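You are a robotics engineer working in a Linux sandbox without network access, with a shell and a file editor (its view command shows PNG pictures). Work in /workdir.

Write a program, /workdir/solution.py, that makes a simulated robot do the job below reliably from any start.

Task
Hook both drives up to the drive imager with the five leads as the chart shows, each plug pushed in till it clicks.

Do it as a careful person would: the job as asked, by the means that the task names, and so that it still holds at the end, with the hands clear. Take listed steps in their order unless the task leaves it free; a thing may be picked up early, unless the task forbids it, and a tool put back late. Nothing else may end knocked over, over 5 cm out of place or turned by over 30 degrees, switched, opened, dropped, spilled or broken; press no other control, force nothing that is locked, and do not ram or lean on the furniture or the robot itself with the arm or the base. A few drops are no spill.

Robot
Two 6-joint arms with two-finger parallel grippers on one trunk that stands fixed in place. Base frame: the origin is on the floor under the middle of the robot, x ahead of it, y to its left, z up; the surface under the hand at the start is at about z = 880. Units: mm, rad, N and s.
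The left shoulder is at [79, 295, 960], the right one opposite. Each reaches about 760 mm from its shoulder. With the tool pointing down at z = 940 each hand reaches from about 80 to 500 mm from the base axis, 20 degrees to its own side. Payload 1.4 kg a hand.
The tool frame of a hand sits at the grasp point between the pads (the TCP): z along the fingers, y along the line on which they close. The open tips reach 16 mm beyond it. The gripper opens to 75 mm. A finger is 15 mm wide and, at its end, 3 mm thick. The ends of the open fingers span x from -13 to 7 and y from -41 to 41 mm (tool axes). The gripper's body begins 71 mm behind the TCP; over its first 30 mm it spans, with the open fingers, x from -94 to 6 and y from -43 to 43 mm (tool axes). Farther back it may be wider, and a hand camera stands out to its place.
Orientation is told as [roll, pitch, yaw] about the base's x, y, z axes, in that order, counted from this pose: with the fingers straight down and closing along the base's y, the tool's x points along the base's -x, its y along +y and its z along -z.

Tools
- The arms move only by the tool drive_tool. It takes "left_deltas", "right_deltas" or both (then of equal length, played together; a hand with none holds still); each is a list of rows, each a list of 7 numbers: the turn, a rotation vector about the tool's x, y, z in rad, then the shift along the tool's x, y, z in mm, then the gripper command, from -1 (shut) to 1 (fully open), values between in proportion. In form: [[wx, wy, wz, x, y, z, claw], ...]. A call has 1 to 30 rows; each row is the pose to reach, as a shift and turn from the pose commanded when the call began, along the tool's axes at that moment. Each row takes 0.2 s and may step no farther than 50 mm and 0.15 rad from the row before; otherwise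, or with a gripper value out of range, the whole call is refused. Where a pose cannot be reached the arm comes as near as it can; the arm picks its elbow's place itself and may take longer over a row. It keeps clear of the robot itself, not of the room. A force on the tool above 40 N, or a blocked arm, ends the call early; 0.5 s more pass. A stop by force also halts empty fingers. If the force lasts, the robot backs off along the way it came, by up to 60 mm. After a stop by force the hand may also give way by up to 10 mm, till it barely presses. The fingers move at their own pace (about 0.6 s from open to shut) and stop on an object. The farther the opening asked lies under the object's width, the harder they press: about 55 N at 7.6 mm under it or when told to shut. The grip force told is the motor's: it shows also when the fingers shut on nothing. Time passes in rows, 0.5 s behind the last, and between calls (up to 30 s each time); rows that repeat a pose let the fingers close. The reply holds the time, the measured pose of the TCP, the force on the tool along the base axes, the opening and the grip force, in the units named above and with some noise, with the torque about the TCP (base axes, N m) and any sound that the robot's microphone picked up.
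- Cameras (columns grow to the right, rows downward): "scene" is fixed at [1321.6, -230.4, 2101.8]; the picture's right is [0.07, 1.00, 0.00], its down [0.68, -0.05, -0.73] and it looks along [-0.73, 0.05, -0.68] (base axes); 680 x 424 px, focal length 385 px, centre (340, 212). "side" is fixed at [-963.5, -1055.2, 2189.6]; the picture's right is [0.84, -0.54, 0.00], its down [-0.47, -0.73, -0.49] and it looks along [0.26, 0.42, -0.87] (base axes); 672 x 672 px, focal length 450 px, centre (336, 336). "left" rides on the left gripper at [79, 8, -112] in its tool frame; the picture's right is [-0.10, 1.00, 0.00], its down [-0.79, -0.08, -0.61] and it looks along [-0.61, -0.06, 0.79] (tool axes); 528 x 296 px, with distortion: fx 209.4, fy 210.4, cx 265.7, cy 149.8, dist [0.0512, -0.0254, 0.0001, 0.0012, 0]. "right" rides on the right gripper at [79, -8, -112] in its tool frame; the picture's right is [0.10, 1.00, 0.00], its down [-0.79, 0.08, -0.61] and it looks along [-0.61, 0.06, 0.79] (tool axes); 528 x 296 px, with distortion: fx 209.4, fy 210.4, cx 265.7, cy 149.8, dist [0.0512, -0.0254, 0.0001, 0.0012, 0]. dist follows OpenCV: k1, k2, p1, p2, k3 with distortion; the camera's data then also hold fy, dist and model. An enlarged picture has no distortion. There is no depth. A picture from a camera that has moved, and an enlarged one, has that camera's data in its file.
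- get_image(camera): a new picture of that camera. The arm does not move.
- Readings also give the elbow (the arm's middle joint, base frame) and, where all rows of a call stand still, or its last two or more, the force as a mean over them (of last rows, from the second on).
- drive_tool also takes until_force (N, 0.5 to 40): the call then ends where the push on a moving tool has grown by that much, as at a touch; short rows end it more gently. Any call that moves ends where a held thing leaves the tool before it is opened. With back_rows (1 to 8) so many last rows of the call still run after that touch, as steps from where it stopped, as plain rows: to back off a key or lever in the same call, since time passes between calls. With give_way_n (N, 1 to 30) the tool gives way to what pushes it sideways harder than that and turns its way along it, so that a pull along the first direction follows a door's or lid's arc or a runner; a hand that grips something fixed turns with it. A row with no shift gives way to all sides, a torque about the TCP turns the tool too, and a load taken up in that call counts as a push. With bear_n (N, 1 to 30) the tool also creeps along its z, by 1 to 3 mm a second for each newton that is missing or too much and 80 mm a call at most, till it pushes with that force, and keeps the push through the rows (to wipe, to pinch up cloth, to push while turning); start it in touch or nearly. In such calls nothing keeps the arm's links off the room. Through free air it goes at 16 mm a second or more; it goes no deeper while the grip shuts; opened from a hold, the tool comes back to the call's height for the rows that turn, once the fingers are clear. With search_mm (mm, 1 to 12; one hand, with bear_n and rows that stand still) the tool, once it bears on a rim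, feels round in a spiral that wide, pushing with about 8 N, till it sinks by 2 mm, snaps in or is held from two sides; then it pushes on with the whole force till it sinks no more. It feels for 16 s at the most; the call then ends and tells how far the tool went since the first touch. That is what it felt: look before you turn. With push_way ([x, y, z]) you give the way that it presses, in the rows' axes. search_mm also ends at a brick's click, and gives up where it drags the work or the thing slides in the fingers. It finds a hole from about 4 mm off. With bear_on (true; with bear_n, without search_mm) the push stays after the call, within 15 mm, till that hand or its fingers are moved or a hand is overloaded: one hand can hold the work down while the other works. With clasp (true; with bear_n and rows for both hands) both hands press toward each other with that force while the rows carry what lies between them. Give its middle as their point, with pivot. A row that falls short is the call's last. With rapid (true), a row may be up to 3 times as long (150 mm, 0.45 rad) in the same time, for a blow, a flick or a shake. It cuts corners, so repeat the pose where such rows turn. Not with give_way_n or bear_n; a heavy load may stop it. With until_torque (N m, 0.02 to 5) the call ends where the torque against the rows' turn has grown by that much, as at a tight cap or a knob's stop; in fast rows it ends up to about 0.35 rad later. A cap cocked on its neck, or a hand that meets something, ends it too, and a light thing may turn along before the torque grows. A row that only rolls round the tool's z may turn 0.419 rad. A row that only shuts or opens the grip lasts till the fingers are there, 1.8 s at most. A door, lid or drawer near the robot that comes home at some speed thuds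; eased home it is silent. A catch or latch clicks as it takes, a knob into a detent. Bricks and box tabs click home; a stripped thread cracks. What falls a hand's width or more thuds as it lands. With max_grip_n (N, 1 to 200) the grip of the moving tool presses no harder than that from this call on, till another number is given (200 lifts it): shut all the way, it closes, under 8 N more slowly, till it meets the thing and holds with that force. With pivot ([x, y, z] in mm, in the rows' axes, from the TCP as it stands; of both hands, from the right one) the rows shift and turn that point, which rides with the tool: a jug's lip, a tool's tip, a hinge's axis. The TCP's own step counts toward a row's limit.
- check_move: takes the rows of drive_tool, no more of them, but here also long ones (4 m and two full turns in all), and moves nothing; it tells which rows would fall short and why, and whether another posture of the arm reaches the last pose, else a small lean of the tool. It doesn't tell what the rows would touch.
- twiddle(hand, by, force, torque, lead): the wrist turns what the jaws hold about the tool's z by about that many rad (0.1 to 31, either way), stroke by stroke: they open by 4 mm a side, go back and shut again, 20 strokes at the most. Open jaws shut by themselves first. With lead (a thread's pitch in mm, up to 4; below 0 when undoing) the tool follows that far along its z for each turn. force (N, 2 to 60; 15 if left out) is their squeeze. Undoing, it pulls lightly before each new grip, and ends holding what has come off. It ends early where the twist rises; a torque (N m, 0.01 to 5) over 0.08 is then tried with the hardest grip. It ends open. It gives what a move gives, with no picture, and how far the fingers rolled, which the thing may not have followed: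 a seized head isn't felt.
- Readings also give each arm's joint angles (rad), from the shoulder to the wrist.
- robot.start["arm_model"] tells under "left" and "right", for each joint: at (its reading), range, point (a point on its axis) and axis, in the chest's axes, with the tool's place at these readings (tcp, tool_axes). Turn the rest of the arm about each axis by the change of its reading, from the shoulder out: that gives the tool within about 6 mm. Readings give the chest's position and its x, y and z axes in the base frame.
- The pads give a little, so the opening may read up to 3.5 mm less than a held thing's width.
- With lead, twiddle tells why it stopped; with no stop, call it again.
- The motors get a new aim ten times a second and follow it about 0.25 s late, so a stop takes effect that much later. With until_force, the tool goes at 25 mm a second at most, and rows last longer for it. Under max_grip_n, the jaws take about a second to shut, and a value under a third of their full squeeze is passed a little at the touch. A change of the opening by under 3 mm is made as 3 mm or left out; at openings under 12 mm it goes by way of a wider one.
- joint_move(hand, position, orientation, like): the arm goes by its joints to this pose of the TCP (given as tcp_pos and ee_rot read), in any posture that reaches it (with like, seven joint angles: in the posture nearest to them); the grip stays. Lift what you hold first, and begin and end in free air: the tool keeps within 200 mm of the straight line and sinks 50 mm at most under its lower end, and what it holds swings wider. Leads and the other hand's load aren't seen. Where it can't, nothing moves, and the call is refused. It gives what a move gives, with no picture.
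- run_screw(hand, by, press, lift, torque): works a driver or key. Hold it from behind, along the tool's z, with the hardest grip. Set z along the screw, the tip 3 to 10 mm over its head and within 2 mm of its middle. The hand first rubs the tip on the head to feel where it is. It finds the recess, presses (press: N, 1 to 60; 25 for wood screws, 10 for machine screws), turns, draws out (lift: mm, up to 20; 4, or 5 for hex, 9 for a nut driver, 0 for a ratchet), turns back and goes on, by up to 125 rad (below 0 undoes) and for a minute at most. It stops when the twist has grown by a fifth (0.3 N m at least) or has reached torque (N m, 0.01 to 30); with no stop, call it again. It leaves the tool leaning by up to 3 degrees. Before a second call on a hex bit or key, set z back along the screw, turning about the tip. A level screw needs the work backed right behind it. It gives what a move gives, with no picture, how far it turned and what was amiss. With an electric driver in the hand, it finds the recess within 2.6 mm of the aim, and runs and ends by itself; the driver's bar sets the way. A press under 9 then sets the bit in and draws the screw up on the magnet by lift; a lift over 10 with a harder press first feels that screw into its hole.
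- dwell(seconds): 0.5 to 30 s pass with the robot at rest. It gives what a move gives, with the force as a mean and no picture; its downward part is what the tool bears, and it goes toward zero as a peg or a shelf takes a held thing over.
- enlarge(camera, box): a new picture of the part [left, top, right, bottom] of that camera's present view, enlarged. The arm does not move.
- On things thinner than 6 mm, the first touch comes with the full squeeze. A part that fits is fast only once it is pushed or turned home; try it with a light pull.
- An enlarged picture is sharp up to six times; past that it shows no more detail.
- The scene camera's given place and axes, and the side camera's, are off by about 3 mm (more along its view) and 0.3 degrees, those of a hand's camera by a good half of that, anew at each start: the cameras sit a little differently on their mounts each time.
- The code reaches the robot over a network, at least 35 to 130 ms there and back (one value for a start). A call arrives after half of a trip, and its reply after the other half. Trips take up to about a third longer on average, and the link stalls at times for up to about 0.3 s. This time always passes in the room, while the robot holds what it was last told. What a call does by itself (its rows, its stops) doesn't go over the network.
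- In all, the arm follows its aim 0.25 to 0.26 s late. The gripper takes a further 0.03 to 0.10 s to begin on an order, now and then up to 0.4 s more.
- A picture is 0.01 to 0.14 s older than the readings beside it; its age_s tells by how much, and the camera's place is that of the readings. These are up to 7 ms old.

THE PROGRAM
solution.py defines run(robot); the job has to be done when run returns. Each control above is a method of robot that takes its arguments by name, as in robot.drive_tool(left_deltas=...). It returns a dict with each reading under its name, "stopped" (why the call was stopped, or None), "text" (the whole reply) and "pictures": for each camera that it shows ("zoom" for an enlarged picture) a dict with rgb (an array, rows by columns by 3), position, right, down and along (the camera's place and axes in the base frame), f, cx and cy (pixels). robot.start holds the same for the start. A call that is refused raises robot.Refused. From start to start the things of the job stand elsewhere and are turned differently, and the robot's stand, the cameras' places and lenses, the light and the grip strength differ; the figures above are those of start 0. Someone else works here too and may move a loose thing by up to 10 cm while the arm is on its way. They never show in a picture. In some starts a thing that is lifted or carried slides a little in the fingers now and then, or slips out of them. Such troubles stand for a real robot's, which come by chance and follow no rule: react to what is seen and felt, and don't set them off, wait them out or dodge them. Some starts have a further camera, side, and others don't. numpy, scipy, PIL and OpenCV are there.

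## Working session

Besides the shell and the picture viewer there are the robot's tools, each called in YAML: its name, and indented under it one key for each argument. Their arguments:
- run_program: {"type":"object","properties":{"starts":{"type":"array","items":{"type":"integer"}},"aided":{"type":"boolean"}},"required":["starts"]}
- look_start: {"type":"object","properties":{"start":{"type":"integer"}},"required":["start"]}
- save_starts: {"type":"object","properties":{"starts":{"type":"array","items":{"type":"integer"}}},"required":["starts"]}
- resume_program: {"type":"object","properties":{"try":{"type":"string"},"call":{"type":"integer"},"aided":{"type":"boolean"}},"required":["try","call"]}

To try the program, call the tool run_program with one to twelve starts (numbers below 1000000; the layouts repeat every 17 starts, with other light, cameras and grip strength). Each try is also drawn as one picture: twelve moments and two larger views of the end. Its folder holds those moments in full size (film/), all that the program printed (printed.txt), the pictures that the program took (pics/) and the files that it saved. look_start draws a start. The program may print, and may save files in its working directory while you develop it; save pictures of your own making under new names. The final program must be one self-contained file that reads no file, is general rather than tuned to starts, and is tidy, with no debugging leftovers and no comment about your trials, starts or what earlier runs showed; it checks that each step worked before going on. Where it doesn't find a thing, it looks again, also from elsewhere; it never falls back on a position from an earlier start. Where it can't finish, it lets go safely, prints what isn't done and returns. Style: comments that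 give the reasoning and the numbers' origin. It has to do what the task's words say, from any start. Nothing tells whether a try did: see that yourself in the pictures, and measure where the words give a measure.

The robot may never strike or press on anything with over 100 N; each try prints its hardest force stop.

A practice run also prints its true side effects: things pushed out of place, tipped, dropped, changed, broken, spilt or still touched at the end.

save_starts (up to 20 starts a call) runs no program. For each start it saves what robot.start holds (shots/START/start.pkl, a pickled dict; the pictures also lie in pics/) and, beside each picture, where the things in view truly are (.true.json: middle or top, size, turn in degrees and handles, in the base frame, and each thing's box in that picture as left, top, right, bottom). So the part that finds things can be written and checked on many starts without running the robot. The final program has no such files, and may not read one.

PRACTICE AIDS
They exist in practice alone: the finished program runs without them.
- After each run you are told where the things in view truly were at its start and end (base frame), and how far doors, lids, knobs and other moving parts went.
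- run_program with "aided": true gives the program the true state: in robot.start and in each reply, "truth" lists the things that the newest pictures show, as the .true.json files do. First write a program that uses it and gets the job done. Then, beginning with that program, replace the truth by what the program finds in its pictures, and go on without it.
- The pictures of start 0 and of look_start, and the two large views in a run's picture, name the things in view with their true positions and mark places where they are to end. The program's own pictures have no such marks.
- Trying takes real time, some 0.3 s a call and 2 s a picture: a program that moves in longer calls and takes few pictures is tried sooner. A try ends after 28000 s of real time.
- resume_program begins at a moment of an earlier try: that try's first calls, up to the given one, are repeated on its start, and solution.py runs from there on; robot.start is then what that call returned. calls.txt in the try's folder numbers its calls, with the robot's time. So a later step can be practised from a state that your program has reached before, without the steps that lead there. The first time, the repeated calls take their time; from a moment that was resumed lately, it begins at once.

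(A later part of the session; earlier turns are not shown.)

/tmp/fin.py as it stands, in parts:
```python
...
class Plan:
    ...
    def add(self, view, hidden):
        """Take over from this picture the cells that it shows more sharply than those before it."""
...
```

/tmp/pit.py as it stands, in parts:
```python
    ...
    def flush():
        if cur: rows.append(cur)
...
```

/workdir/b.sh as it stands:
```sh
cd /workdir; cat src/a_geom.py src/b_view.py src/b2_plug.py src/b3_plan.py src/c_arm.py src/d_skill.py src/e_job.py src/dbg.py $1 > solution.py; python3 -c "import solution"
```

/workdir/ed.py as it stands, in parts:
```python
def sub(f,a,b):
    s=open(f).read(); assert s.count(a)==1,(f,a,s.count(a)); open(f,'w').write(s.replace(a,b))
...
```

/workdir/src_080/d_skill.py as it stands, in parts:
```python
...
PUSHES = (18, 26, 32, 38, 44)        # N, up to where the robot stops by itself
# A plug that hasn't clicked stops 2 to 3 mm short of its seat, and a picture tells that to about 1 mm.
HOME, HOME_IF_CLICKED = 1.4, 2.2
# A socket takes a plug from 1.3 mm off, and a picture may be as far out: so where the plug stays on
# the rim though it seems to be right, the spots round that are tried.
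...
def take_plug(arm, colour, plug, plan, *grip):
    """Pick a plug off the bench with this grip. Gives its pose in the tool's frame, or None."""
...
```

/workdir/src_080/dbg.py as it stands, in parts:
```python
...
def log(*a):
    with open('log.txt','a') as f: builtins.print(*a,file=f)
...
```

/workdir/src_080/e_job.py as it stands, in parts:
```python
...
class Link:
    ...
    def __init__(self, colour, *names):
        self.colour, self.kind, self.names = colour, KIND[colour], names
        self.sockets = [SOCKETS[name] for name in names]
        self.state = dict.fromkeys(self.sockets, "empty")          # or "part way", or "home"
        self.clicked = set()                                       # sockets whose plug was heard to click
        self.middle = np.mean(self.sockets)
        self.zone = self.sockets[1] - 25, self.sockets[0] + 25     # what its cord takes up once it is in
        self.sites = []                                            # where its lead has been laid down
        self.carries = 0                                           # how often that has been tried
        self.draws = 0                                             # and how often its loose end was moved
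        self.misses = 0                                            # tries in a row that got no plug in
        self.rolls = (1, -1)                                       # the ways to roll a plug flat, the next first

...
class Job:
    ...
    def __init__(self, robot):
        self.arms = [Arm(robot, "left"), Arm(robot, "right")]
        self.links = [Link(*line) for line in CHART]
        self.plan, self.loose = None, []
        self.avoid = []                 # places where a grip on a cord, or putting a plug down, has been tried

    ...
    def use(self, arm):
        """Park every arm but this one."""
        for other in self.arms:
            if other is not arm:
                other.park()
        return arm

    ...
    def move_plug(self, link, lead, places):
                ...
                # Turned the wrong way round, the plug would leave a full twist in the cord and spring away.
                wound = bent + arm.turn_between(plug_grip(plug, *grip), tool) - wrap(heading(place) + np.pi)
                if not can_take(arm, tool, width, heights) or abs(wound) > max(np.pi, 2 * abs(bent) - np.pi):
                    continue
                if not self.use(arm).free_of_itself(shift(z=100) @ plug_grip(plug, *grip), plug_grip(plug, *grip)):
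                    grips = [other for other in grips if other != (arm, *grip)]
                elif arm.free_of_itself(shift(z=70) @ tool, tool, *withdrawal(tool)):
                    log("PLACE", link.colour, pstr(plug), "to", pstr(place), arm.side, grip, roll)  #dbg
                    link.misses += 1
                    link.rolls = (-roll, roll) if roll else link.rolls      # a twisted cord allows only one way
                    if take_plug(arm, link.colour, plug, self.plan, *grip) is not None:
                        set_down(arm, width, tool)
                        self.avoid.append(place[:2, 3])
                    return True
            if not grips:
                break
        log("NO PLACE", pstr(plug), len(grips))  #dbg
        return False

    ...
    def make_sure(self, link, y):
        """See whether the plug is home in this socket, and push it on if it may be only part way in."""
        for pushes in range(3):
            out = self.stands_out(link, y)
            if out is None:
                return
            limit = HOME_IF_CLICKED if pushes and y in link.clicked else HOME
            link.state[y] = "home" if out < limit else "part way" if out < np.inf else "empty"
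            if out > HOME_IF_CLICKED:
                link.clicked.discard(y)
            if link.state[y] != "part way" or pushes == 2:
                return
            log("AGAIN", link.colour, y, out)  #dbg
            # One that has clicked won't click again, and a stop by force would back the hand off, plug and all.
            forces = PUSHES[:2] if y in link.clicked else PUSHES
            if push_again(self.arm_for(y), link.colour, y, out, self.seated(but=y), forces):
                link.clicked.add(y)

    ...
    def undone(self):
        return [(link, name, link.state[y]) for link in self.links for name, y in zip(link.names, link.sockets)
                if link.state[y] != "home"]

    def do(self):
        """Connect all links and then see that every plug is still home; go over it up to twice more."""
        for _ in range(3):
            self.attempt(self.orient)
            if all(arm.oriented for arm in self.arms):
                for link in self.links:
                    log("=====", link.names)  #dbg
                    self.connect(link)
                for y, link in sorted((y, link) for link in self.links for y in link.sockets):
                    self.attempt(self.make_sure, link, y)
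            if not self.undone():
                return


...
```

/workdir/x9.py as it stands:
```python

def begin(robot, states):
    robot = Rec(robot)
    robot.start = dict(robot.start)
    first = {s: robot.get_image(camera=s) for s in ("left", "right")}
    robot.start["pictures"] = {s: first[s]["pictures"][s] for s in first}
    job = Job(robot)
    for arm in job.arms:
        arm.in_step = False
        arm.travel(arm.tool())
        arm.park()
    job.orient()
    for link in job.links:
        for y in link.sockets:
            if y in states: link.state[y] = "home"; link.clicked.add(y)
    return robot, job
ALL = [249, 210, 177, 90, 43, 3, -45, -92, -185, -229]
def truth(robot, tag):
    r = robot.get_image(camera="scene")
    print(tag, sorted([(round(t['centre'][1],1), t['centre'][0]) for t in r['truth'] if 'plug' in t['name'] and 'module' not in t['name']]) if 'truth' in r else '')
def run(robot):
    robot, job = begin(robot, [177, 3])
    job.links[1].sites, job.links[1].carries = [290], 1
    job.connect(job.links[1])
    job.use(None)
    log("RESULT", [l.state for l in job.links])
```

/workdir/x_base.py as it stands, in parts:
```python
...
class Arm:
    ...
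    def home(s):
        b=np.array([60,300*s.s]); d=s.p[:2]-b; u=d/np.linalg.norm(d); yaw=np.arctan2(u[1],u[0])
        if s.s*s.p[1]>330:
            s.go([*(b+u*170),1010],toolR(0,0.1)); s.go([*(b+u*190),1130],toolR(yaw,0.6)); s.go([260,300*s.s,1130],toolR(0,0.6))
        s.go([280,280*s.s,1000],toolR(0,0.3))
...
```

```bash
cd /workdir; for r in runs/080_start*; do echo "$r: ok $(grep -c 'PUSH OK' $r/log.txt) fail $(grep -c 'PUSH FAILED' $r/log.txt) carry $(grep -c '^CARRY' $r/log.txt) cfail $(grep -c 'CARRY FAILED' $r/log.txt) looped $(grep -c LOOPED $r/log.txt) draw $(grep -c -E '^(DRAW|SWING)' $r/log.txt) place $(grep -c '^PLACE' $r/log.txt) strained $(grep -c STRAINED $r/log.txt) again $(grep -c AGAIN $r/log.txt) err $(grep -c ERROR $r/log.txt)"; done; grep -h -E "STRAINED|AGAIN|LOOPED" runs/080_start*/log.txt; echo; grep -h -E "in socket" runs/080_start460/log.txt runs/080_start474/log.txt | cut -c1-90
```

```text
runs/080_start460: ok 10 fail 0 carry 6 cfail 1 looped 0 draw 0 place 0 strained 2 again 0 err 0
runs/080_start462: ok 9 fail 1 carry 7 cfail 0 looped 0 draw 0 place 0 strained 0 again 1 err 0
runs/080_start464: ok 10 fail 0 carry 6 cfail 1 looped 0 draw 0 place 0 strained 0 again 0 err 0
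runs/080_start466: ok 10 fail 0 carry 4 cfail 0 looped 0 draw 0 place 0 strained 0 again 0 err 0
runs/080_start468: ok 10 fail 0 carry 6 cfail 0 looped 0 draw 0 place 0 strained 0 again 1 err 0
runs/080_start470: ok 10 fail 0 carry 4 cfail 0 looped 0 draw 0 place 0 strained 0 again 0 err 0
runs/080_start471: ok 10 fail 0 carry 4 cfail 0 looped 0 draw 0 place 0 strained 1 again 1 err 0
runs/080_start473: ok 10 fail 0 carry 4 cfail 0 looped 0 draw 1 place 0 strained 0 again 0 err 0
runs/080_start474: ok 10 fail 0 carry 5 cfail 0 looped 0 draw 0 place 0 strained 0 again 0 err 0
runs/080_start475: ok 10 fail 0 carry 7 cfail 0 looped 0 draw 0 place 0 strained 0 again 0 err 0
runs/080_start617: ok 10 fail 0 carry 6 cfail 0 looped 0 draw 0 place 0 strained 0 again 0 err 0
runs/080_start98765: ok 10 fail 0 carry 4 cfail 0 looped 0 draw 0 place 0 strained 0 again 0 err 0
STRAINED yellow 249.0
STRAINED blue -229.0
AGAIN yellow -185.0 7.153604115939647
AGAIN yellow 249.0 1.5710031292941142
STRAINED yellow -185.0
AGAIN green 3 1.5303948726035808

   in socket blue -229.0 [ 0.  -0.2  0.1] ypr [-0.1 -1.3  0.2] 0.89
   in socket yellow -185.0 [ 0.  -0.2  0.1] ypr [-0.1 -1.   0.3] 0.79
   in socket blue -92 [-0.2 -0.3 -0. ] ypr [ 0.7  1.3 -0.5] 0.84
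   in socket yellow -45 [-0.2 -0.1 -0. ] ypr [ 0.6  1.6 -0.3] 0.82
   in socket green 3 [0.3 0.5 0. ] ypr [-0.3 -0.9  0. ] 0.85
   in socket red 43 [-1.1  1.  -0. ] ypr [-2.3  0.2 -0.2] 0.85
   in socket red 43 [-0.8  0.8 -0. ] ypr [-2.2 -0.6 -0.2] 0.84
   in socket yellow 90 [-0.7  0.4 -0. ] ypr [-0.6  1.  -0.4] 0.81
   in socket green 177.0 [-0.7 -0.7  0. ] ypr [ 1.6 -1.   0.5] 0.9
   in socket red 210.0 [-0.1 -0.1  0.1] ypr [ 0.9 -1.7  0.9] 0.92
   in socket yellow 249.0 [-0.4  0.2  0. ] ypr [ 0.3  1.4 -0. ] 0.81
   in socket blue -229.0 [ 0.1 -0.2  0.1] ypr [-0.1 -1.   0.1] 0.93
   in socket yellow -185.0 [-0.4  0.2 -0. ] ypr [-0.1  0.3 -0.5] 0.82
   in socket blue -92 [-0.2 -0.3 -0.1] ypr [ 0.5 -0.1  0.8] 0.85
   in socket yellow -45 [-0.5 -0.2 -0.1] ypr [ 0.9 -0.6  0.1] 0.83
   in socket green 3 [ 0.1  0.2 -0. ] ypr [-0.6 -0.1 -0.9] 0.74
   in socket red 43 [-0.5  1.1  0. ] ypr [-2.1 -0.7 -0.2] 0.76
   in socket yellow 90 [-0.3  0.5 -0. ] ypr [-0.2  0.6  0. ] 0.79
   in socket green 177.0 [-0.9 -0.1  0. ] ypr [-0.2 -0.1  0.7] 0.79
   in socket green 177.0 [-0.6 -0.2  0. ] ypr [-0.5 -0.3  0.8] 0.76
   in socket red 210.0 [-1.3 -0.4  0. ] ypr [1.7 0.4 1.2] 0.79
   in socket red 210.0 [-1.2 -0.4  0.1] ypr [ 1.7 -1.   1. ] 0.77
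   in socket yellow 249.0 [-0.8  0.3  0.1] ypr [ 0.  -0.4  0.2] 0.93
   in socket yellow 249.0 [-0.1  0.   0.1] ypr [ 0.2 -0.1  0.3] 0.82
   in socket yellow 249.0 [-0.5  0.1  0. ] ypr [ 0.1  0.8 -0.1] 0.94
```

```bash
cd /workdir && grep -B14 -A16 "AGAIN" runs/080_start462/log.txt | grep -v "cal fit" | cut -c1-130 | tail -22; cat > /tmp/e92.py <<'E'
from ed import *
f='src/d_skill.py'
sub(f,'''HOME, HOME_IF_CLICKED = 1.4, 2.2
''','''# One that has clicked holds from 2 mm out, but is pressed once more unless it is flush.
FLUSH, HOME, HOME_IF_CLICKED = 0.9, 1.4, 2.2
''')
f='src/e_job.py'
sub(f,'''        self.middle = np.mean(self.sockets)
''','''        self.pressed = set()                                       # and whose plug was pressed on afterward
        self.middle = np.mean(self.sockets)
''')
sub(f,'''        self.avoid = []                 # places''','''        self.touched = False            # whether a hand has been among the plugs since they were all seen
        self.avoid = []                 # places''')
sub(f,'''        link.misses += 1
        held = take_plug(self.use(arm), link.colour, plug, self.plan, tilt)
''','''        link.misses += 1
        link.pressed.discard(y)
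        held = take_plug(self.use(arm), link.colour, plug, self.plan, tilt)
''')
sub(f,'''            limit = HOME_IF_CLICKED if pushes and y in link.clicked else HOME
''','''            limit = HOME if y not in link.clicked else HOME_IF_CLICKED if y in link.pressed else FLUSH
''')
sub(f,'''            forces = PUSHES[:2] if y in link.clicked else PUSHES
''','''            forces, self.touched = PUSHES[:2] if y in link.clicked else PUSHES, True
            link.pressed.add(y)
''')
sub(f,'''        """Connect all links and then see that every plug is still home; go over it up to twice more."""
''','''        """Connect all links and then see that every plug is still home. Go over it up to twice more if one
        isn't, or if one had to be pressed on, which may have disturbed another."""
''')
sub(f,'''                for y, link in sorted(''','''                self.touched = False
                for y, link in sorted(''')
sub(f,'''            if not self.undone():
                return
''','''            if not (self.undone() or self.touched):
                return
''')
E
PYTHONPATH=. python3 /tmp/e92.py && sed -n '/def make_sure/,/def first_end/p' src/e_job.py && cat x6.py > x9.py && cat >> x9.py <<'E'
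def run(robot):
    robot, job = begin(robot, ALL)
    job.do()
    job.use(None)
    log("RESULT", job.undone())
E
sh b.sh x9.py; tail -1 runs/080_start474/calls.txt;  tail -1 runs/080_start460/calls.txt
```

```text
    tip [1.1 0.  0.3] ypr [-0.3  0.5 -0.6] miss [-0.01  0.51] aim [0.  0.7] tcp [ 505.2 -118.3  788.9]
   stuck -1.7580418137361278
  PUSH FAILED True
   in socket yellow -185.0 [-7.2  0.4 -0.1] ypr [-0.8 -0.6  0.3] 0.85
   in socket yellow -185.0 [-7.9  0.3 -0. ] ypr [-0.6 -1.9 -0. ] 0.75
   in socket yellow -185.0 [-7.   0.3 -0.1] ypr [-0.6 -1.   0.9] 0.89
AGAIN yellow -185.0 7.153604115939647
    short 1.0 [ 1.3  -0.04] F [-0.8 -0.5  0.2]
482    shut right [ -27.7 -185.1   49.5] [ -0.2 -28.7   0.1] cmd-read [-1.5 -0.8 -2. ] dq [  0  -1  11 -10   0  -3] F [-1.  -0.5 -
    in hand [ 1.3  2.3 17.9] ypr [ 179.3  -17.1 -179.5] 0.86
    tip [0.7 0.2 0.3] ypr [  0.7 -11.5  -0. ] miss [0.17 0.3 ] aim [0.  0.7] tcp [ 503.1 -116.7  790.3]
   push 18 None 4.3 [ 1.1  1.2 -4.2]
   push 26 snap 9.3 [ 0.7  0.5 -2. ]
   push 18 None 9.4 [1.4 0.6 0.7]
   in socket yellow -185.0 [0.4 0.1 0.1] ypr [-0.4  1.9  0.2] 0.84
498 seen blue (-79,-324,1) [126] | yellow (-79,-86,14) [300]
PLUG yellow [-79.9 -86.1   5.1] ypr [14.4 -0.2  1.3] to -45 right tilt 0.5
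    def make_sure(self, link, y):
        """See whether the plug is home in this socket, and push it on if it may be only part way in."""
        for pushes in range(3):
            out = self.stands_out(link, y)
            if out is None:
                return
            limit = HOME if y not in link.clicked else HOME_IF_CLICKED if y in link.pressed else FLUSH
            link.state[y] = "home" if out < limit else "part way" if out < np.inf else "empty"
            if out > HOME_IF_CLICKED:
                link.clicked.discard(y)
            if link.state[y] != "part way" or pushes == 2:
                return
            log("AGAIN", link.colour, y, out)  #dbg
            # One that has clicked won't click again, and a stop by force would back the hand off, plug and all.
            forces, self.touched = PUSHES[:2] if y in link.clicked else PUSHES, True
            link.pressed.add(y)
            if push_again(self.arm_for(y), link.colour, y, out, self.seated(but=y), forces):
                link.clicked.add(y)

    def first_end(self, link, stubborn):
555 762.5 s drive_tool
534 773.3 s drive_tool
```

```bash
cd /workdir && cat > /tmp/e93.py <<'E'
from ed import *
f='src/e_job.py'
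sub(f,'''            # One that has clicked won't click again, and a stop by force would back the hand off, plug and all.
            forces, self.touched = PUSHES[:2] if y in link.clicked else PUSHES, True
            link.pressed.add(y)
''','''            self.touched = True
            link.pressed.add(y)
            # One that has clicked won't click again, and a stop by force would back the hand off, plug and all.
            forces = PUSHES[:2] if y in link.clicked else PUSHES
''')
E
PYTHONPATH=. python3 /tmp/e93.py && sh b.sh x9.py
```

```text
(no output)
```

resume_program:
  try: "080_start474"
  call: 555

```text
start 474: the program ran to its end; ended at 869 s after 123 calls; force stops 0; side effects: none; picture: runs/081_start474/film.png
truly, at the start (base frame, mm): red data lead middle [289.0, 91.0, 744.0]; red data plug middle [384.0, 114.0, 746.0], turned -93.0 degrees; red data plug middle [378.0, 58.0, 745.0], turned -92.0 degrees; yellow power lead middle [615.0, 457.0, 743.0]; yellow power plug middle [708.0, 482.0, 745.0], turned -92.0 degrees; yellow power plug middle [707.0, 426.0, 745.0], turned -92.0 degrees; green serial lead middle [355.0, 107.0, 743.0]; green serial plug middle [440.0, 151.0, 745.0], turned -79.0 degrees; green serial plug middle [451.0, 96.0, 745.0], turned -79.0 degrees; yellow power lead middle [438.0, -264.0, 743.0]; yellow power plug middle [527.0, -226.0, 745.0], turned -83.0 degrees; yellow power plug middle [533.0, -281.0, 745.0], turned -83.0 degrees; blue data lead middle [391.0, 277.0, 743.0]; blue data plug middle [477.0, 321.0, 745.0], turned -79.0 degrees; blue data plug middle [487.0, 266.0, 745.0], turned -79.0 degrees; laser printer cord middle [634.0, -516.0, 937.0]
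truly, at the end (base frame, mm): red data lead middle [432.0, 244.0, 760.0]; red data plug middle [516.0, 325.0, 776.0], turned -90.0 degrees; red data plug middle [516.0, 158.0, 775.0], turned -92.0 degrees; yellow power lead middle [431.0, 284.0, 761.0]; yellow power plug middle [516.0, 364.0, 776.0], turned -90.0 degrees; yellow power plug middle [516.0, 205.0, 776.0], turned -90.0 degrees; green serial lead middle [434.0, 205.0, 757.0]; green serial plug middle [516.0, 292.0, 776.0], turned -90.0 degrees; green serial plug middle [516.0, 118.0, 775.0], turned -90.0 degrees; yellow power lead middle [429.0, -1.0, 758.0]; yellow power plug middle [516.0, 70.0, 776.0], turned -89.0 degrees; yellow power plug middle [516.0, -70.0, 776.0], turned -90.0 degrees; blue data lead middle [428.0, -44.0, 761.0]; blue data plug middle [516.0, 23.0, 776.0], turned -90.0 degrees; blue data plug middle [516.0, -114.0, 776.0], turned -90.0 degrees
```

```bash
cd /workdir && cp -r src src_082 && python3 final.py && python3 -c "import solution" && cp solution.py final_082.py && md5sum solution.py && sed -n 1,60p solution.py; echo ...; grep -n -i -E "\btr(y|ies|ial|ials)\b|\bstarts?\b|\bruns?\b|earlier|layout|debug" solution.py | grep -E '#|"""' | cut -c1-150
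```

```text
undefined set()
unused []
unused attrs []
2000 lines; 0 over 120
d041d258b71432d3b483a12912088628  solution.py
"""Hooks both drives up to the drive imager with the five leads of the chart.

The arms' readings are some millimetres and degrees out, and a socket allows for about one
millimetre. So all work is done in a frame fixed to the devices, and each arm keeps learning its
errors from how their edges lie in its hand camera's pictures. For each lead in turn the program
  1. looks over the bench and finds the loose plugs and their cords,
  2. if need be, lays the lead, and what is in its way, anew in front of the sockets,
  3. takes each plug, lines it up with its socket by sight and pushes till it clicks.
At the end it looks at all ten sockets and makes good what isn't home.
Lengths are in mm, angles in rad and forces in N.
"""
import itertools

import cv2
import numpy as np
from scipy import ndimage
from scipy.spatial.transform import Rotation

# ---------------------------------------------------------------- poses (4 x 4, mm)


def pose(rot=np.eye(3), pos=(0, 0, 0)):
    T = np.eye(4)
    T[:3, :3], T[:3, 3] = rot, pos
    return T


def turn(axes, angles):
    return Rotation.from_euler(axes, angles).as_matrix()


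def shift(x=0, y=0, z=0):
    return pose(pos=(x, y, z))


def twist(v):
    """The pose that a rotation vector and a shift (6 numbers) stand for."""
    return pose(Rotation.from_rotvec(v[:3]).as_matrix(), v[3:])


def untwist(T):
    return np.r_[Rotation.from_matrix(T[:3, :3]).as_rotvec(), T[:3, 3]]


def inv(T):
    return pose(T[:3, :3].T, -T[:3, :3].T @ T[:3, 3])


def apply(T, points):
    return np.asarray(points, float) @ T[:3, :3].T + T[:3, 3]


def heading(T):
    return np.arctan2(T[1, 0], T[0, 0])


def wrap(angle):
    return (angle + np.pi) % (2 * np.pi) - np.pi


...
71:# Link lengths from the joint axes in robot.start["arm_model"].
1026:    """A way to pinch a cord that runs this way at a point, this far along it from a plug."""
1047:        """Along the cord and toward the bench's front edge, 10 mm above the mat. The stiff cord tries
1106:    """How far (x, y, z) from where the plan has it the cord runs at this point, by these pictures and their
1446:            # One unbroken run: started anew, the joints stick and jump. It ends leaning on with 4 N.
1546:        self.misses = 0                                            # tries in a row that got no plug in
1757:        """Whether no other cord runs over this plug or where the fingers go."""
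1908:        """One step toward getting a lead's first plug in. False if there is nothing to try."""
1927:        """One step toward getting a lead's second plug in. False if there is nothing to try."""
1945:        """A step that breaks off on an error puts down what it holds and counts as one to try again."""
```

run_program:
  starts: [476,477,478,479,480,481,482,483,484,485,486,487]

```text
start 476: the program ran to its end; ended at 630 s after 456 calls; force stops 0; side effects: none; picture: runs/082_start476/film.png
truly, at the start (base frame, mm): red data lead middle [343.0, -98.0, 743.0]; red data plug middle [401.0, -21.0, 745.0], turned -54.0 degrees; red data plug middle [434.0, -66.0, 745.0], turned -54.0 degrees; yellow power lead middle [353.0, 335.0, 743.0]; yellow power plug middle [445.0, 365.0, 745.0], turned -89.0 degrees; yellow power plug middle [446.0, 309.0, 745.0], turned -89.0 degrees; green serial lead middle [287.0, 84.0, 743.0]; green serial plug middle [383.0, 95.0, 745.0], turned -100.0 degrees; green serial plug middle [373.0, 40.0, 745.0], turned -100.0 degrees; yellow power lead middle [618.0, -260.0, 743.0]; yellow power plug middle [686.0, -191.0, 745.0], turned -61.0 degrees; yellow power plug middle [713.0, -240.0, 745.0], turned -61.0 degrees; blue data lead middle [309.0, 179.0, 743.0]; blue data plug middle [401.0, 209.0, 745.0], turned -89.0 degrees; blue data plug middle [402.0, 153.0, 745.0], turned -89.0 degrees
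truly, at the end (base frame, mm): red data lead middle [382.0, 191.0, 759.0]; red data plug middle [466.0, 274.0, 776.0], turned -89.0 degrees; red data plug middle [466.0, 108.0, 776.0], turned -90.0 degrees; yellow power lead middle [382.0, 234.0, 759.0]; yellow power plug middle [466.0, 314.0, 776.0], turned -90.0 degrees; yellow power plug middle [466.0, 155.0, 775.0], turned -90.0 degrees; green serial lead middle [384.0, 155.0, 758.0]; green serial plug middle [466.0, 242.0, 776.0], turned -90.0 degrees; green serial plug middle [466.0, 68.0, 776.0], turned -90.0 degrees; yellow power lead middle [379.0, -50.0, 758.0]; yellow power plug middle [466.0, 20.0, 776.0], turned -90.0 degrees; yellow power plug middle [466.0, -120.0, 776.0], turned -90.0 degrees; blue data lead middle [378.0, -95.0, 760.0]; blue data plug middle [466.0, -27.0, 776.0], turned -90.0 degrees; blue data plug middle [466.0, -164.0, 776.0], turned -90.0 degrees; laser printer plug middle [630.0, -483.0, 1000.0], turned 0.0 degrees
All ten plugs are home.

start 477: the program ran to its end; ended at 829 s after 576 calls; force stops 0; side effects: none; picture: runs/082_start477/film.png
truly, at the start (base frame, mm): red data lead middle [283.0, -25.0, 743.0]; red data plug middle [379.0, -31.0, 745.0], turned -110.0 degrees; red data plug middle [359.0, -84.0, 745.0], turned -110.0 degrees; yellow power lead middle [358.0, 404.0, 743.0]; yellow power plug middle [449.0, 370.0, 745.0], turned -127.0 degrees; yellow power plug middle [415.0, 325.0, 745.0], turned -127.0 degrees; green serial lead middle [287.0, 68.0, 743.0]; green serial plug middle [379.0, 98.0, 745.0], turned -88.0 degrees; green serial plug middle [380.0, 42.0, 745.0], turned -88.0 degrees; yellow power lead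 middle [463.0, -304.0, 743.0]; yellow power plug middle [556.0, -278.0, 745.0], turned -91.0 degrees; yellow power plug middle [555.0, -334.0, 745.0], turned -91.0 degrees; blue data lead middle [286.0, 173.0, 743.0]; blue data plug middle [379.0, 197.0, 745.0], turned -92.0 degrees; blue data plug middle [377.0, 141.0, 745.0], turned -92.0 degrees
truly, at the end (base frame, mm): red data lead middle [382.0, 192.0, 758.0]; red data plug middle [466.0, 275.0, 776.0], turned -90.0 degrees; red data plug middle [466.0, 108.0, 776.0], turned -91.0 degrees; yellow power lead middle [382.0, 234.0, 760.0]; yellow power plug middle [466.0, 314.0, 776.0], turned -90.0 degrees; yellow power plug middle [466.0, 155.0, 776.0], turned -91.0 degrees; green serial lead middle [384.0, 155.0, 757.0]; green serial plug middle [466.0, 242.0, 776.0], turned -90.0 degrees; green serial plug middle [466.0, 68.0, 776.0], turned -90.0 degrees; yellow power lead middle [379.0, -51.0, 758.0]; yellow power plug middle [466.0, 20.0, 775.0], turned -89.0 degrees; yellow power plug middle [466.0, -120.0, 776.0], turned -90.0 degrees; blue data lead middle [378.0, -95.0, 760.0]; blue data plug middle [466.0, -27.0, 776.0], turned -89.0 degrees; blue data plug middle [466.0, -164.0, 776.0], turned -90.0 degrees; laser printer plug middle [630.0, -482.0, 1000.0], turned 0.0 degrees
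All ten plugs are home.

start 478: the program ran to its end; ended at 699 s after 536 calls; force stops 0; side effects: none; picture: runs/082_start478/film.png
truly, at the start (base frame, mm): red data lead middle [400.0, -205.0, 743.0]; red data plug middle [495.0, -220.0, 745.0], turned -116.0 degrees; red data plug middle [471.0, -271.0, 745.0], turned -116.0 degrees; yellow power lead middle [520.0, 244.0, 743.0]; yellow power plug middle [601.0, 297.0, 745.0], turned -74.0 degrees; yellow power plug middle [616.0, 243.0, 745.0], turned -74.0 degrees; green serial lead middle [378.0, -95.0, 743.0]; green serial plug middle [460.0, -44.0, 745.0], turned -75.0 degrees; green serial plug middle [474.0, -99.0, 745.0], turned -75.0 degrees; yellow power lead middle [559.0, -458.0, 743.0]; yellow power plug middle [654.0, -437.0, 745.0], turned -94.0 degrees; yellow power plug middle [650.0, -493.0, 745.0], turned -94.0 degrees; blue data lead middle [358.0, 52.0, 743.0]; blue data plug middle [445.0, 94.0, 745.0], turned -81.0 degrees; blue data plug middle [454.0, 39.0, 745.0], turned -81.0 degrees; plug-in power module middle [370.0, 473.0, 763.0], turned -90.0 degrees
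truly, at the end (base frame, mm): red data lead middle [432.0, 42.0, 761.0]; red data plug middle [516.0, 125.0, 776.0], turned -90.0 degrees; red data plug middle [516.0, -42.0, 776.0], turned -91.0 degrees; yellow power lead middle [430.0, 84.0, 762.0]; yellow power plug middle [516.0, 164.0, 776.0], turned -90.0 degrees; yellow power plug middle [516.0, 5.0, 776.0], turned -91.0 degrees; green serial lead middle [433.0, 4.0, 758.0]; green serial plug middle [516.0, 92.0, 776.0], turned -89.0 degrees; green serial plug middle [516.0, -82.0, 775.0], turned -90.0 degrees; yellow power lead middle [429.0, -201.0, 758.0]; yellow power plug middle [516.0, -130.0, 776.0], turned -90.0 degrees; yellow power plug middle [516.0, -270.0, 775.0], turned -90.0 degrees; blue data lead middle [429.0, -245.0, 759.0]; blue data plug middle [516.0, -177.0, 776.0], turned -89.0 degrees; blue data plug middle [516.0, -314.0, 776.0], turned -90.0 degrees; plug-in power module middle [370.0, 473.0, 763.0], turned -90.0 degrees
All ten plugs are home.

start 479: the program ran to its end; ended at 719 s after 510 calls; force stops 0; side effects: none; picture: runs/082_start479/film.png
truly, at the start (base frame, mm): red data lead middle [364.0, -42.0, 743.0]; red data plug middle [460.0, -49.0, 745.0], turned -111.0 degrees; red data plug middle [439.0, -101.0, 745.0], turned -111.0 degrees; yellow power lead middle [639.0, 427.0, 743.0]; yellow power plug middle [735.0, 420.0, 745.0], turned -110.0 degrees; yellow power plug middle [716.0, 368.0, 745.0], turned -110.0 degrees; green serial lead middle [358.0, 73.0, 744.0]; green serial plug middle [455.0, 75.0, 746.0], turned -106.0 degrees; green serial plug middle [438.0, 21.0, 745.0], turned -105.0 degrees; yellow power lead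 middle [677.0, -359.0, 742.0]; yellow power plug middle [736.0, -283.0, 745.0], turned -55.0 degrees; yellow power plug middle [768.0, -329.0, 745.0], turned -55.0 degrees; blue data lead middle [388.0, 104.0, 743.0]; blue data plug middle [447.0, 178.0, 745.0], turned -60.0 degrees; blue data plug middle [484.0, 132.0, 745.0], turned -57.0 degrees; laser printer cord middle [634.0, -566.0, 937.0]
truly, at the end (base frame, mm): red data lead middle [431.0, 191.0, 762.0]; red data plug middle [516.0, 275.0, 776.0], turned -89.0 degrees; red data plug middle [516.0, 108.0, 776.0], turned -91.0 degrees; yellow power lead middle [430.0, 234.0, 762.0]; yellow power plug middle [516.0, 314.0, 775.0], turned -89.0 degrees; yellow power plug middle [516.0, 155.0, 776.0], turned -90.0 degrees; green serial lead middle [433.0, 154.0, 760.0]; green serial plug middle [516.0, 242.0, 776.0], turned -89.0 degrees; green serial plug middle [516.0, 68.0, 776.0], turned -91.0 degrees; yellow power lead middle [429.0, -51.0, 759.0]; yellow power plug middle [516.0, 20.0, 775.0], turned -90.0 degrees; yellow power plug middle [516.0, -120.0, 775.0], turned -90.0 degrees; blue data lead middle [428.0, -95.0, 758.0]; blue data plug middle [516.0, -27.0, 776.0], turned -90.0 degrees; blue data plug middle [516.0, -164.0, 775.0], turned -90.0 degrees
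All ten plugs are home.

start 480: the program ran to its end; ended at 665 s after 451 calls; force stops 0; side effects: none; picture: runs/082_start480/film.png
truly, at the start (base frame, mm): red data lead middle [333.0, -168.0, 743.0]; red data plug middle [406.0, -105.0, 745.0], turned -66.0 degrees; red data plug middle [428.0, -156.0, 745.0], turned -66.0 degrees; yellow power lead middle [431.0, 407.0, 743.0]; yellow power plug middle [527.0, 398.0, 745.0], turned -112.0 degrees; yellow power plug middle [506.0, 346.0, 745.0], turned -112.0 degrees; green serial lead middle [297.0, -6.0, 743.0]; green serial plug middle [368.0, 59.0, 745.0], turned -64.0 degrees; green serial plug middle [393.0, 9.0, 745.0], turned -64.0 degrees; yellow power lead middle [353.0, -267.0, 743.0]; yellow power plug middle [434.0, -215.0, 745.0], turned -74.0 degrees; yellow power plug middle [449.0, -268.0, 745.0], turned -74.0 degrees; blue data lead middle [281.0, 162.0, 743.0]; blue data plug middle [378.0, 169.0, 745.0], turned -103.0 degrees; blue data plug middle [366.0, 115.0, 745.0], turned -103.0 degrees; laser printer plug middle [630.0, -533.0, 1000.0], turned 0.0 degrees
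truly, at the end (base frame, mm): red data lead middle [382.0, 141.0, 761.0]; red data plug middle [466.0, 225.0, 776.0], turned -90.0 degrees; red data plug middle [466.0, 58.0, 776.0], turned -91.0 degrees; yellow power lead middle [381.0, 184.0, 760.0]; yellow power plug middle [466.0, 264.0, 776.0], turned -90.0 degrees; yellow power plug middle [466.0, 105.0, 776.0], turned -90.0 degrees; green serial lead middle [383.0, 104.0, 760.0]; green serial plug middle [466.0, 192.0, 776.0], turned -90.0 degrees; green serial plug middle [466.0, 18.0, 776.0], turned -90.0 degrees; yellow power lead middle [379.0, -100.0, 758.0]; yellow power plug middle [466.0, -30.0, 776.0], turned -90.0 degrees; yellow power plug middle [466.0, -170.0, 776.0], turned -90.0 degrees; blue data lead middle [378.0, -144.0, 759.0]; blue data plug middle [466.0, -77.0, 776.0], turned -89.0 degrees; blue data plug middle [466.0, -214.0, 776.0], turned -90.0 degrees; plug-in power module middle [320.0, 573.0, 763.0], turned -90.0 degrees
All ten plugs are home.

start 481: the program ran to its end; ended at 818 s after 573 calls; force stops 0; side effects: none; picture: runs/082_start481/film.png
truly, at the start (base frame, mm): red data lead middle [304.0, -79.0, 743.0]; red data plug middle [400.0, -95.0, 745.0], turned -115.0 degrees; red data plug middle [375.0, -141.0, 745.0], turned -115.0 degrees; yellow power lead middle [401.0, 318.0, 743.0]; yellow power plug middle [475.0, 380.0, 745.0], turned -67.0 degrees; yellow power plug middle [497.0, 329.0, 745.0], turned -67.0 degrees; green serial lead middle [312.0, -8.0, 768.0]; green serial plug middle [392.0, 18.0, 746.0], turned -42.0 degrees; green serial plug middle [404.0, -30.0, 749.0], turned -15.0 degrees; yellow power lead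 middle [630.0, -330.0, 743.0]; yellow power plug middle [674.0, -238.0, 745.0], turned -70.0 degrees; yellow power plug middle [693.0, -291.0, 745.0], turned -70.0 degrees; blue data lead middle [336.0, 96.0, 743.0]; blue data plug middle [432.0, 105.0, 745.0], turned -101.0 degrees; blue data plug middle [421.0, 50.0, 745.0], turned -101.0 degrees; plug-in power module middle [320.0, 523.0, 763.0], turned -90.0 degrees
truly, at the end (base frame, mm): red data lead middle [382.0, 92.0, 758.0]; red data plug middle [466.0, 175.0, 776.0], turned -89.0 degrees; red data plug middle [466.0, 8.0, 776.0], turned -91.0 degrees; yellow power lead middle [382.0, 134.0, 759.0]; yellow power plug middle [466.0, 214.0, 776.0], turned -90.0 degrees; yellow power plug middle [466.0, 55.0, 776.0], turned -91.0 degrees; green serial lead middle [383.0, 54.0, 761.0]; green serial plug middle [466.0, 142.0, 776.0], turned -90.0 degrees; green serial plug middle [466.0, -32.0, 776.0], turned -90.0 degrees; yellow power lead middle [388.0, -173.0, 759.0]; yellow power plug middle [466.0, -80.0, 776.0], turned -90.0 degrees; yellow power plug middle [466.0, -220.0, 775.0], turned -90.0 degrees; blue data lead middle [377.0, -196.0, 762.0]; blue data plug middle [466.0, -127.0, 776.0], turned -89.0 degrees; blue data plug middle [466.0, -264.0, 776.0], turned -90.0 degrees; plug-in power module middle [320.0, 523.0, 763.0], turned -90.0 degrees
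All ten plugs are home.

start 482: the program ran to its end; ended at 749 s after 495 calls; force stops 0; side effects: none; picture: runs/082_start482/film.png
truly, at the start (base frame, mm): red data lead middle [331.0, -267.0, 743.0]; red data plug middle [403.0, -203.0, 745.0], turned -65.0 degrees; red data plug middle [427.0, -254.0, 745.0], turned -65.0 degrees; yellow power lead middle [420.0, 253.0, 743.0]; yellow power plug middle [483.0, 327.0, 745.0], turned -57.0 degrees; yellow power plug middle [513.0, 280.0, 745.0], turned -57.0 degrees; green serial lead middle [332.0, -66.0, 743.0]; green serial plug middle [428.0, -74.0, 745.0], turned -112.0 degrees; green serial plug middle [407.0, -126.0, 745.0], turned -112.0 degrees; yellow power lead middle [424.0, -422.0, 743.0]; yellow power plug middle [521.0, -416.0, 745.0], turned -103.0 degrees; yellow power plug middle [508.0, -470.0, 745.0], turned -103.0 degrees; blue data lead middle [337.0, 50.0, 743.0]; blue data plug middle [433.0, 40.0, 745.0], turned -113.0 degrees; blue data plug middle [412.0, -12.0, 745.0], turned -113.0 degrees; plug-in power module middle [320.0, 473.0, 763.0], turned -90.0 degrees
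truly, at the end (base frame, mm): red data lead middle [383.0, 40.0, 758.0]; red data plug middle [466.0, 125.0, 776.0], turned -89.0 degrees; yellow power lead middle [382.0, 84.0, 758.0]; yellow power plug middle [466.0, 164.0, 776.0], turned -90.0 degrees; yellow power plug middle [466.0, 5.0, 776.0], turned -91.0 degrees; green serial lead middle [384.0, 5.0, 758.0]; green serial plug middle [466.0, 92.0, 776.0], turned -89.0 degrees; green serial plug middle [466.0, -82.0, 776.0], turned -91.0 degrees; yellow power lead middle [379.0, -199.0, 759.0]; yellow power plug middle [466.0, -130.0, 776.0], turned -90.0 degrees; yellow power plug middle [466.0, -270.0, 776.0], turned -91.0 degrees; blue data lead middle [378.0, -245.0, 760.0]; blue data plug middle [466.0, -177.0, 775.0], turned -90.0 degrees; blue data plug middle [466.0, -314.0, 776.0], turned -90.0 degrees; plug-in power module middle [320.0, 473.0, 763.0], turned -90.0 degrees; slim graphics card middle [465.0, 470.0, 783.0], turned -90.0 degrees
All ten plugs are home.

start 483: the program ran to its end; ended at 690 s after 484 calls; force stops 0; side effects: none; picture: runs/082_start483/film.png
truly, at the start (base frame, mm): red data lead middle [341.0, -48.0, 743.0]; red data plug middle [436.0, -64.0, 745.0], turned -116.0 degrees; red data plug middle [411.0, -115.0, 745.0], turned -116.0 degrees; yellow power lead middle [478.0, 474.0, 743.0]; yellow power plug middle [570.0, 446.0, 745.0], turned -124.0 degrees; yellow power plug middle [539.0, 399.0, 745.0], turned -124.0 degrees; green serial lead middle [316.0, 60.0, 743.0]; green serial plug middle [411.0, 41.0, 745.0], turned -118.0 degrees; green serial plug middle [385.0, -9.0, 745.0], turned -118.0 degrees; yellow power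 lead middle [598.0, -301.0, 743.0]; yellow power plug middle [694.0, -274.0, 745.0], turned -99.0 degrees; yellow power plug middle [685.0, -330.0, 745.0], turned -99.0 degrees; blue data lead middle [341.0, 158.0, 743.0]; blue data plug middle [437.0, 146.0, 745.0], turned -114.0 degrees; blue data plug middle [414.0, 94.0, 745.0], turned -114.0 degrees
truly, at the end (base frame, mm): red data lead middle [381.0, 141.0, 761.0]; red data plug middle [466.0, 225.0, 776.0], turned -89.0 degrees; red data plug middle [466.0, 58.0, 776.0], turned -90.0 degrees; yellow power lead middle [380.0, 185.0, 765.0]; yellow power plug middle [466.0, 264.0, 776.0], turned -90.0 degrees; yellow power plug middle [466.0, 105.0, 776.0], turned -90.0 degrees; green serial lead middle [383.0, 105.0, 759.0]; green serial plug middle [466.0, 192.0, 775.0], turned -90.0 degrees; green serial plug middle [466.0, 18.0, 776.0], turned -91.0 degrees; yellow power lead middle [380.0, -93.0, 760.0]; yellow power plug middle [466.0, -170.0, 776.0], turned 89.0 degrees; yellow power plug middle [466.0, -30.0, 776.0], turned 90.0 degrees; blue data lead middle [379.0, -144.0, 759.0]; blue data plug middle [466.0, -77.0, 776.0], turned -89.0 degrees; blue data plug middle [466.0, -214.0, 776.0], turned -90.0 degrees; plug-in power module middle [320.0, 574.0, 763.0], turned -90.0 degrees
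All ten plugs are home.

start 484: the program ran to its end; ended at 787 s after 567 calls; force stops 0; side effects: none; picture: runs/082_start484/film.png
truly, at the start (base frame, mm): red data lead middle [285.0, -96.0, 743.0]; red data plug middle [380.0, -84.0, 745.0], turned -100.0 degrees; red data plug middle [371.0, -139.0, 745.0], turned -100.0 degrees; yellow power lead middle [393.0, 377.0, 743.0]; yellow power plug middle [465.0, 442.0, 745.0], turned -65.0 degrees; yellow power plug middle [489.0, 391.0, 745.0], turned -65.0 degrees; green serial lead middle [309.0, 32.0, 743.0]; green serial plug middle [403.0, 49.0, 745.0], turned -96.0 degrees; green serial plug middle [397.0, -6.0, 745.0], turned -96.0 degrees; yellow power lead middle [495.0, -385.0, 743.0]; yellow power plug middle [565.0, -318.0, 745.0], turned -63.0 degrees; yellow power plug middle [590.0, -367.0, 745.0], turned -63.0 degrees; blue data lead middle [297.0, 144.0, 743.0]; blue data plug middle [392.0, 158.0, 745.0], turned -99.0 degrees; blue data plug middle [384.0, 103.0, 745.0], turned -99.0 degrees; hook-up chart middle [746.0, 89.0, 873.0], turned -106.0 degrees
truly, at the end (base frame, mm): red data lead middle [383.0, 140.0, 758.0]; red data plug middle [466.0, 225.0, 775.0], turned -89.0 degrees; red data plug middle [466.0, 58.0, 776.0], turned -91.0 degrees; yellow power lead middle [382.0, 184.0, 759.0]; yellow power plug middle [466.0, 264.0, 776.0], turned -90.0 degrees; yellow power plug middle [466.0, 105.0, 776.0], turned -91.0 degrees; green serial lead middle [384.0, 103.0, 758.0]; green serial plug middle [466.0, 192.0, 776.0], turned -90.0 degrees; green serial plug middle [466.0, 17.0, 776.0], turned -88.0 degrees; yellow power lead middle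 [380.0, -103.0, 760.0]; yellow power plug middle [466.0, -30.0, 776.0], turned -90.0 degrees; yellow power plug middle [466.0, -170.0, 776.0], turned -90.0 degrees; blue data lead middle [379.0, -144.0, 760.0]; blue data plug middle [466.0, -77.0, 776.0], turned -89.0 degrees; blue data plug middle [466.0, -214.0, 776.0], turned -90.0 degrees; plug-in power module middle [320.0, 573.0, 763.0], turned -90.0 degrees
All ten plugs are home.

start 485: the program ran to its end; ended at 747 s after 533 calls; force stops 0; side effects: none; picture: runs/082_start485/film.png
truly, at the start (base frame, mm): red data lead middle [260.0, -65.0, 743.0]; red data plug middle [355.0, -46.0, 745.0], turned -96.0 degrees; red data plug middle [350.0, -101.0, 745.0], turned -95.0 degrees; yellow power lead middle [386.0, 374.0, 743.0]; yellow power plug middle [470.0, 421.0, 745.0], turned -78.0 degrees; yellow power plug middle [482.0, 367.0, 745.0], turned -78.0 degrees; green serial lead middle [341.0, 2.0, 743.0]; green serial plug middle [430.0, 31.0, 745.0], turned -84.0 degrees; green serial plug middle [436.0, -24.0, 745.0], turned -84.0 degrees; yellow power lead middle [409.0, -343.0, 743.0]; yellow power plug middle [501.0, -313.0, 745.0], turned -89.0 degrees; yellow power plug middle [502.0, -369.0, 745.0], turned -89.0 degrees; blue data lead middle [322.0, 135.0, 743.0]; blue data plug middle [418.0, 139.0, 745.0], turned -104.0 degrees; blue data plug middle [405.0, 85.0, 745.0], turned -104.0 degrees; plug-in power module middle [320.0, 573.0, 763.0], turned -90.0 degrees
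truly, at the end (base frame, mm): red data lead middle [382.0, 143.0, 762.0]; red data plug middle [466.0, 58.0, 776.0], turned 89.0 degrees; red data plug middle [466.0, 225.0, 776.0], turned 90.0 degrees; yellow power lead middle [381.0, 183.0, 760.0]; yellow power plug middle [466.0, 264.0, 776.0], turned -90.0 degrees; yellow power plug middle [466.0, 105.0, 776.0], turned -91.0 degrees; green serial lead middle [383.0, 107.0, 759.0]; green serial plug middle [465.0, 192.0, 775.0], turned -89.0 degrees; green serial plug middle [466.0, 18.0, 776.0], turned -90.0 degrees; yellow power lead middle [379.0, -101.0, 758.0]; yellow power plug middle [466.0, -30.0, 776.0], turned -90.0 degrees; yellow power plug middle [466.0, -170.0, 776.0], turned -90.0 degrees; blue data lead middle [378.0, -144.0, 759.0]; blue data plug middle [466.0, -78.0, 776.0], turned -89.0 degrees; blue data plug middle [466.0, -214.0, 776.0], turned -90.0 degrees; plug-in power module middle [320.0, 573.0, 763.0], turned -90.0 degrees
All ten plugs are home.

start 486: the program ran to its end; ended at 772 s after 552 calls; force stops 0; side effects: none; picture: runs/082_start486/film.png
truly, at the start (base frame, mm): red data lead middle [313.0, -162.0, 743.0]; red data plug middle [401.0, -122.0, 745.0], turned -82.0 degrees; red data plug middle [409.0, -177.0, 745.0], turned -82.0 degrees; yellow power lead middle [457.0, 339.0, 743.0]; yellow power plug middle [552.0, 354.0, 745.0], turned -98.0 degrees; yellow power plug middle [545.0, 299.0, 745.0], turned -98.0 degrees; green serial lead middle [344.0, -50.0, 743.0]; green serial plug middle [433.0, -14.0, 745.0], turned -84.0 degrees; green serial plug middle [438.0, -69.0, 745.0], turned -84.0 degrees; yellow power lead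 middle [650.0, -325.0, 743.0]; yellow power plug middle [747.0, -295.0, 745.0], turned -118.0 degrees; yellow power plug middle [721.0, -345.0, 745.0], turned -118.0 degrees; blue data lead middle [381.0, 152.0, 743.0]; blue data plug middle [478.0, 147.0, 745.0], turned -110.0 degrees; blue data plug middle [459.0, 94.0, 745.0], turned -110.0 degrees; plug-in power module middle [370.0, 523.0, 763.0], turned -90.0 degrees
truly, at the end (base frame, mm): red data lead middle [433.0, 90.0, 758.0]; red data plug middle [516.0, 175.0, 776.0], turned -90.0 degrees; red data plug middle [516.0, 8.0, 776.0], turned -91.0 degrees; yellow power lead middle [431.0, 134.0, 759.0]; yellow power plug middle [516.0, 214.0, 776.0], turned -90.0 degrees; yellow power plug middle [516.0, 55.0, 776.0], turned -90.0 degrees; green serial lead middle [434.0, 56.0, 758.0]; green serial plug middle [516.0, 142.0, 776.0], turned -90.0 degrees; green serial plug middle [516.0, -32.0, 776.0], turned -92.0 degrees; yellow power lead middle [440.0, -126.0, 762.0]; yellow power plug middle [516.0, -220.0, 776.0], turned 90.0 degrees; yellow power plug middle [516.0, -80.0, 776.0], turned 90.0 degrees; blue data lead middle [428.0, -195.0, 761.0]; blue data plug middle [516.0, -127.0, 776.0], turned -89.0 degrees; blue data plug middle [516.0, -264.0, 776.0], turned -90.0 degrees; plug-in power module middle [370.0, 523.0, 763.0], turned -90.0 degrees
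All ten plugs are home.

start 487: the program ran to its end; ended at 705 s after 508 calls; force stops 0; side effects: none; picture: runs/082_start487/film.png
truly, at the start (base frame, mm): red data lead middle [347.0, -117.0, 743.0]; red data plug middle [426.0, -62.0, 745.0], turned -73.0 degrees; red data plug middle [443.0, -116.0, 745.0], turned -73.0 degrees; yellow power lead middle [453.0, 338.0, 743.0]; yellow power plug middle [525.0, 402.0, 745.0], turned -65.0 degrees; yellow power plug middle [548.0, 351.0, 745.0], turned -65.0 degrees; green serial lead middle [324.0, 62.0, 743.0]; green serial plug middle [416.0, 34.0, 745.0], turned -124.0 degrees; green serial plug middle [385.0, -12.0, 745.0], turned -123.0 degrees; yellow power lead middle [488.0, -351.0, 743.0]; yellow power plug middle [569.0, -298.0, 745.0], turned -73.0 degrees; yellow power plug middle [585.0, -351.0, 745.0], turned -73.0 degrees; blue data lead middle [293.0, 80.0, 744.0]; blue data plug middle [358.0, 151.0, 745.0], turned -58.0 degrees; blue data plug middle [387.0, 104.0, 746.0], turned -60.0 degrees; laser printer cord middle [584.0, -616.0, 937.0]
truly, at the end (base frame, mm): red data lead middle [383.0, 140.0, 758.0]; red data plug middle [466.0, 225.0, 776.0], turned -89.0 degrees; red data plug middle [466.0, 58.0, 776.0], turned -91.0 degrees; yellow power lead middle [382.0, 184.0, 758.0]; yellow power plug middle [466.0, 264.0, 776.0], turned -90.0 degrees; yellow power plug middle [466.0, 105.0, 776.0], turned -90.0 degrees; green serial lead middle [384.0, 105.0, 758.0]; green serial plug middle [466.0, 192.0, 776.0], turned -90.0 degrees; green serial plug middle [466.0, 18.0, 776.0], turned -91.0 degrees; yellow power lead middle [380.0, -101.0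, 758.0]; yellow power plug middle [466.0, -30.0, 776.0], turned -90.0 degrees; yellow power plug middle [466.0, -170.0, 776.0], turned -90.0 degrees; blue data lead middle [379.0, -144.0, 759.0]; blue data plug middle [466.0, -77.0, 776.0], turned -90.0 degrees; blue data plug middle [466.0, -214.0, 776.0], turned -90.0 degrees; plug-in power module middle [320.0, 573.0, 763.0], turned -90.0 degrees
All ten plugs are home.
```

```bash
cd /workdir && cat > /tmp/endv.py <<'E'
import cv2,numpy as np,glob,sys
fs=sorted(glob.glob(f'runs/{sys.argv[1]}/pics/*_zoom.png'),key=lambda f:int(f.split('/')[-1].split('_')[0]))[-20:][1::2]
ims=[]
for f in fs:
    im=cv2.resize(cv2.imread(f),(320,180),interpolation=cv2.INTER_AREA); cv2.putText(im,f.split('/')[-1][:3],(5,20),0,0.6,(255,255,255),2); ims.append(im)
cv2.imwrite('v/m.png',np.vstack([np.hstack(ims[:5]),np.hstack(ims[5:])]))
E
python3 /tmp/endv.py 082_start482
```

```text
(no output)
```

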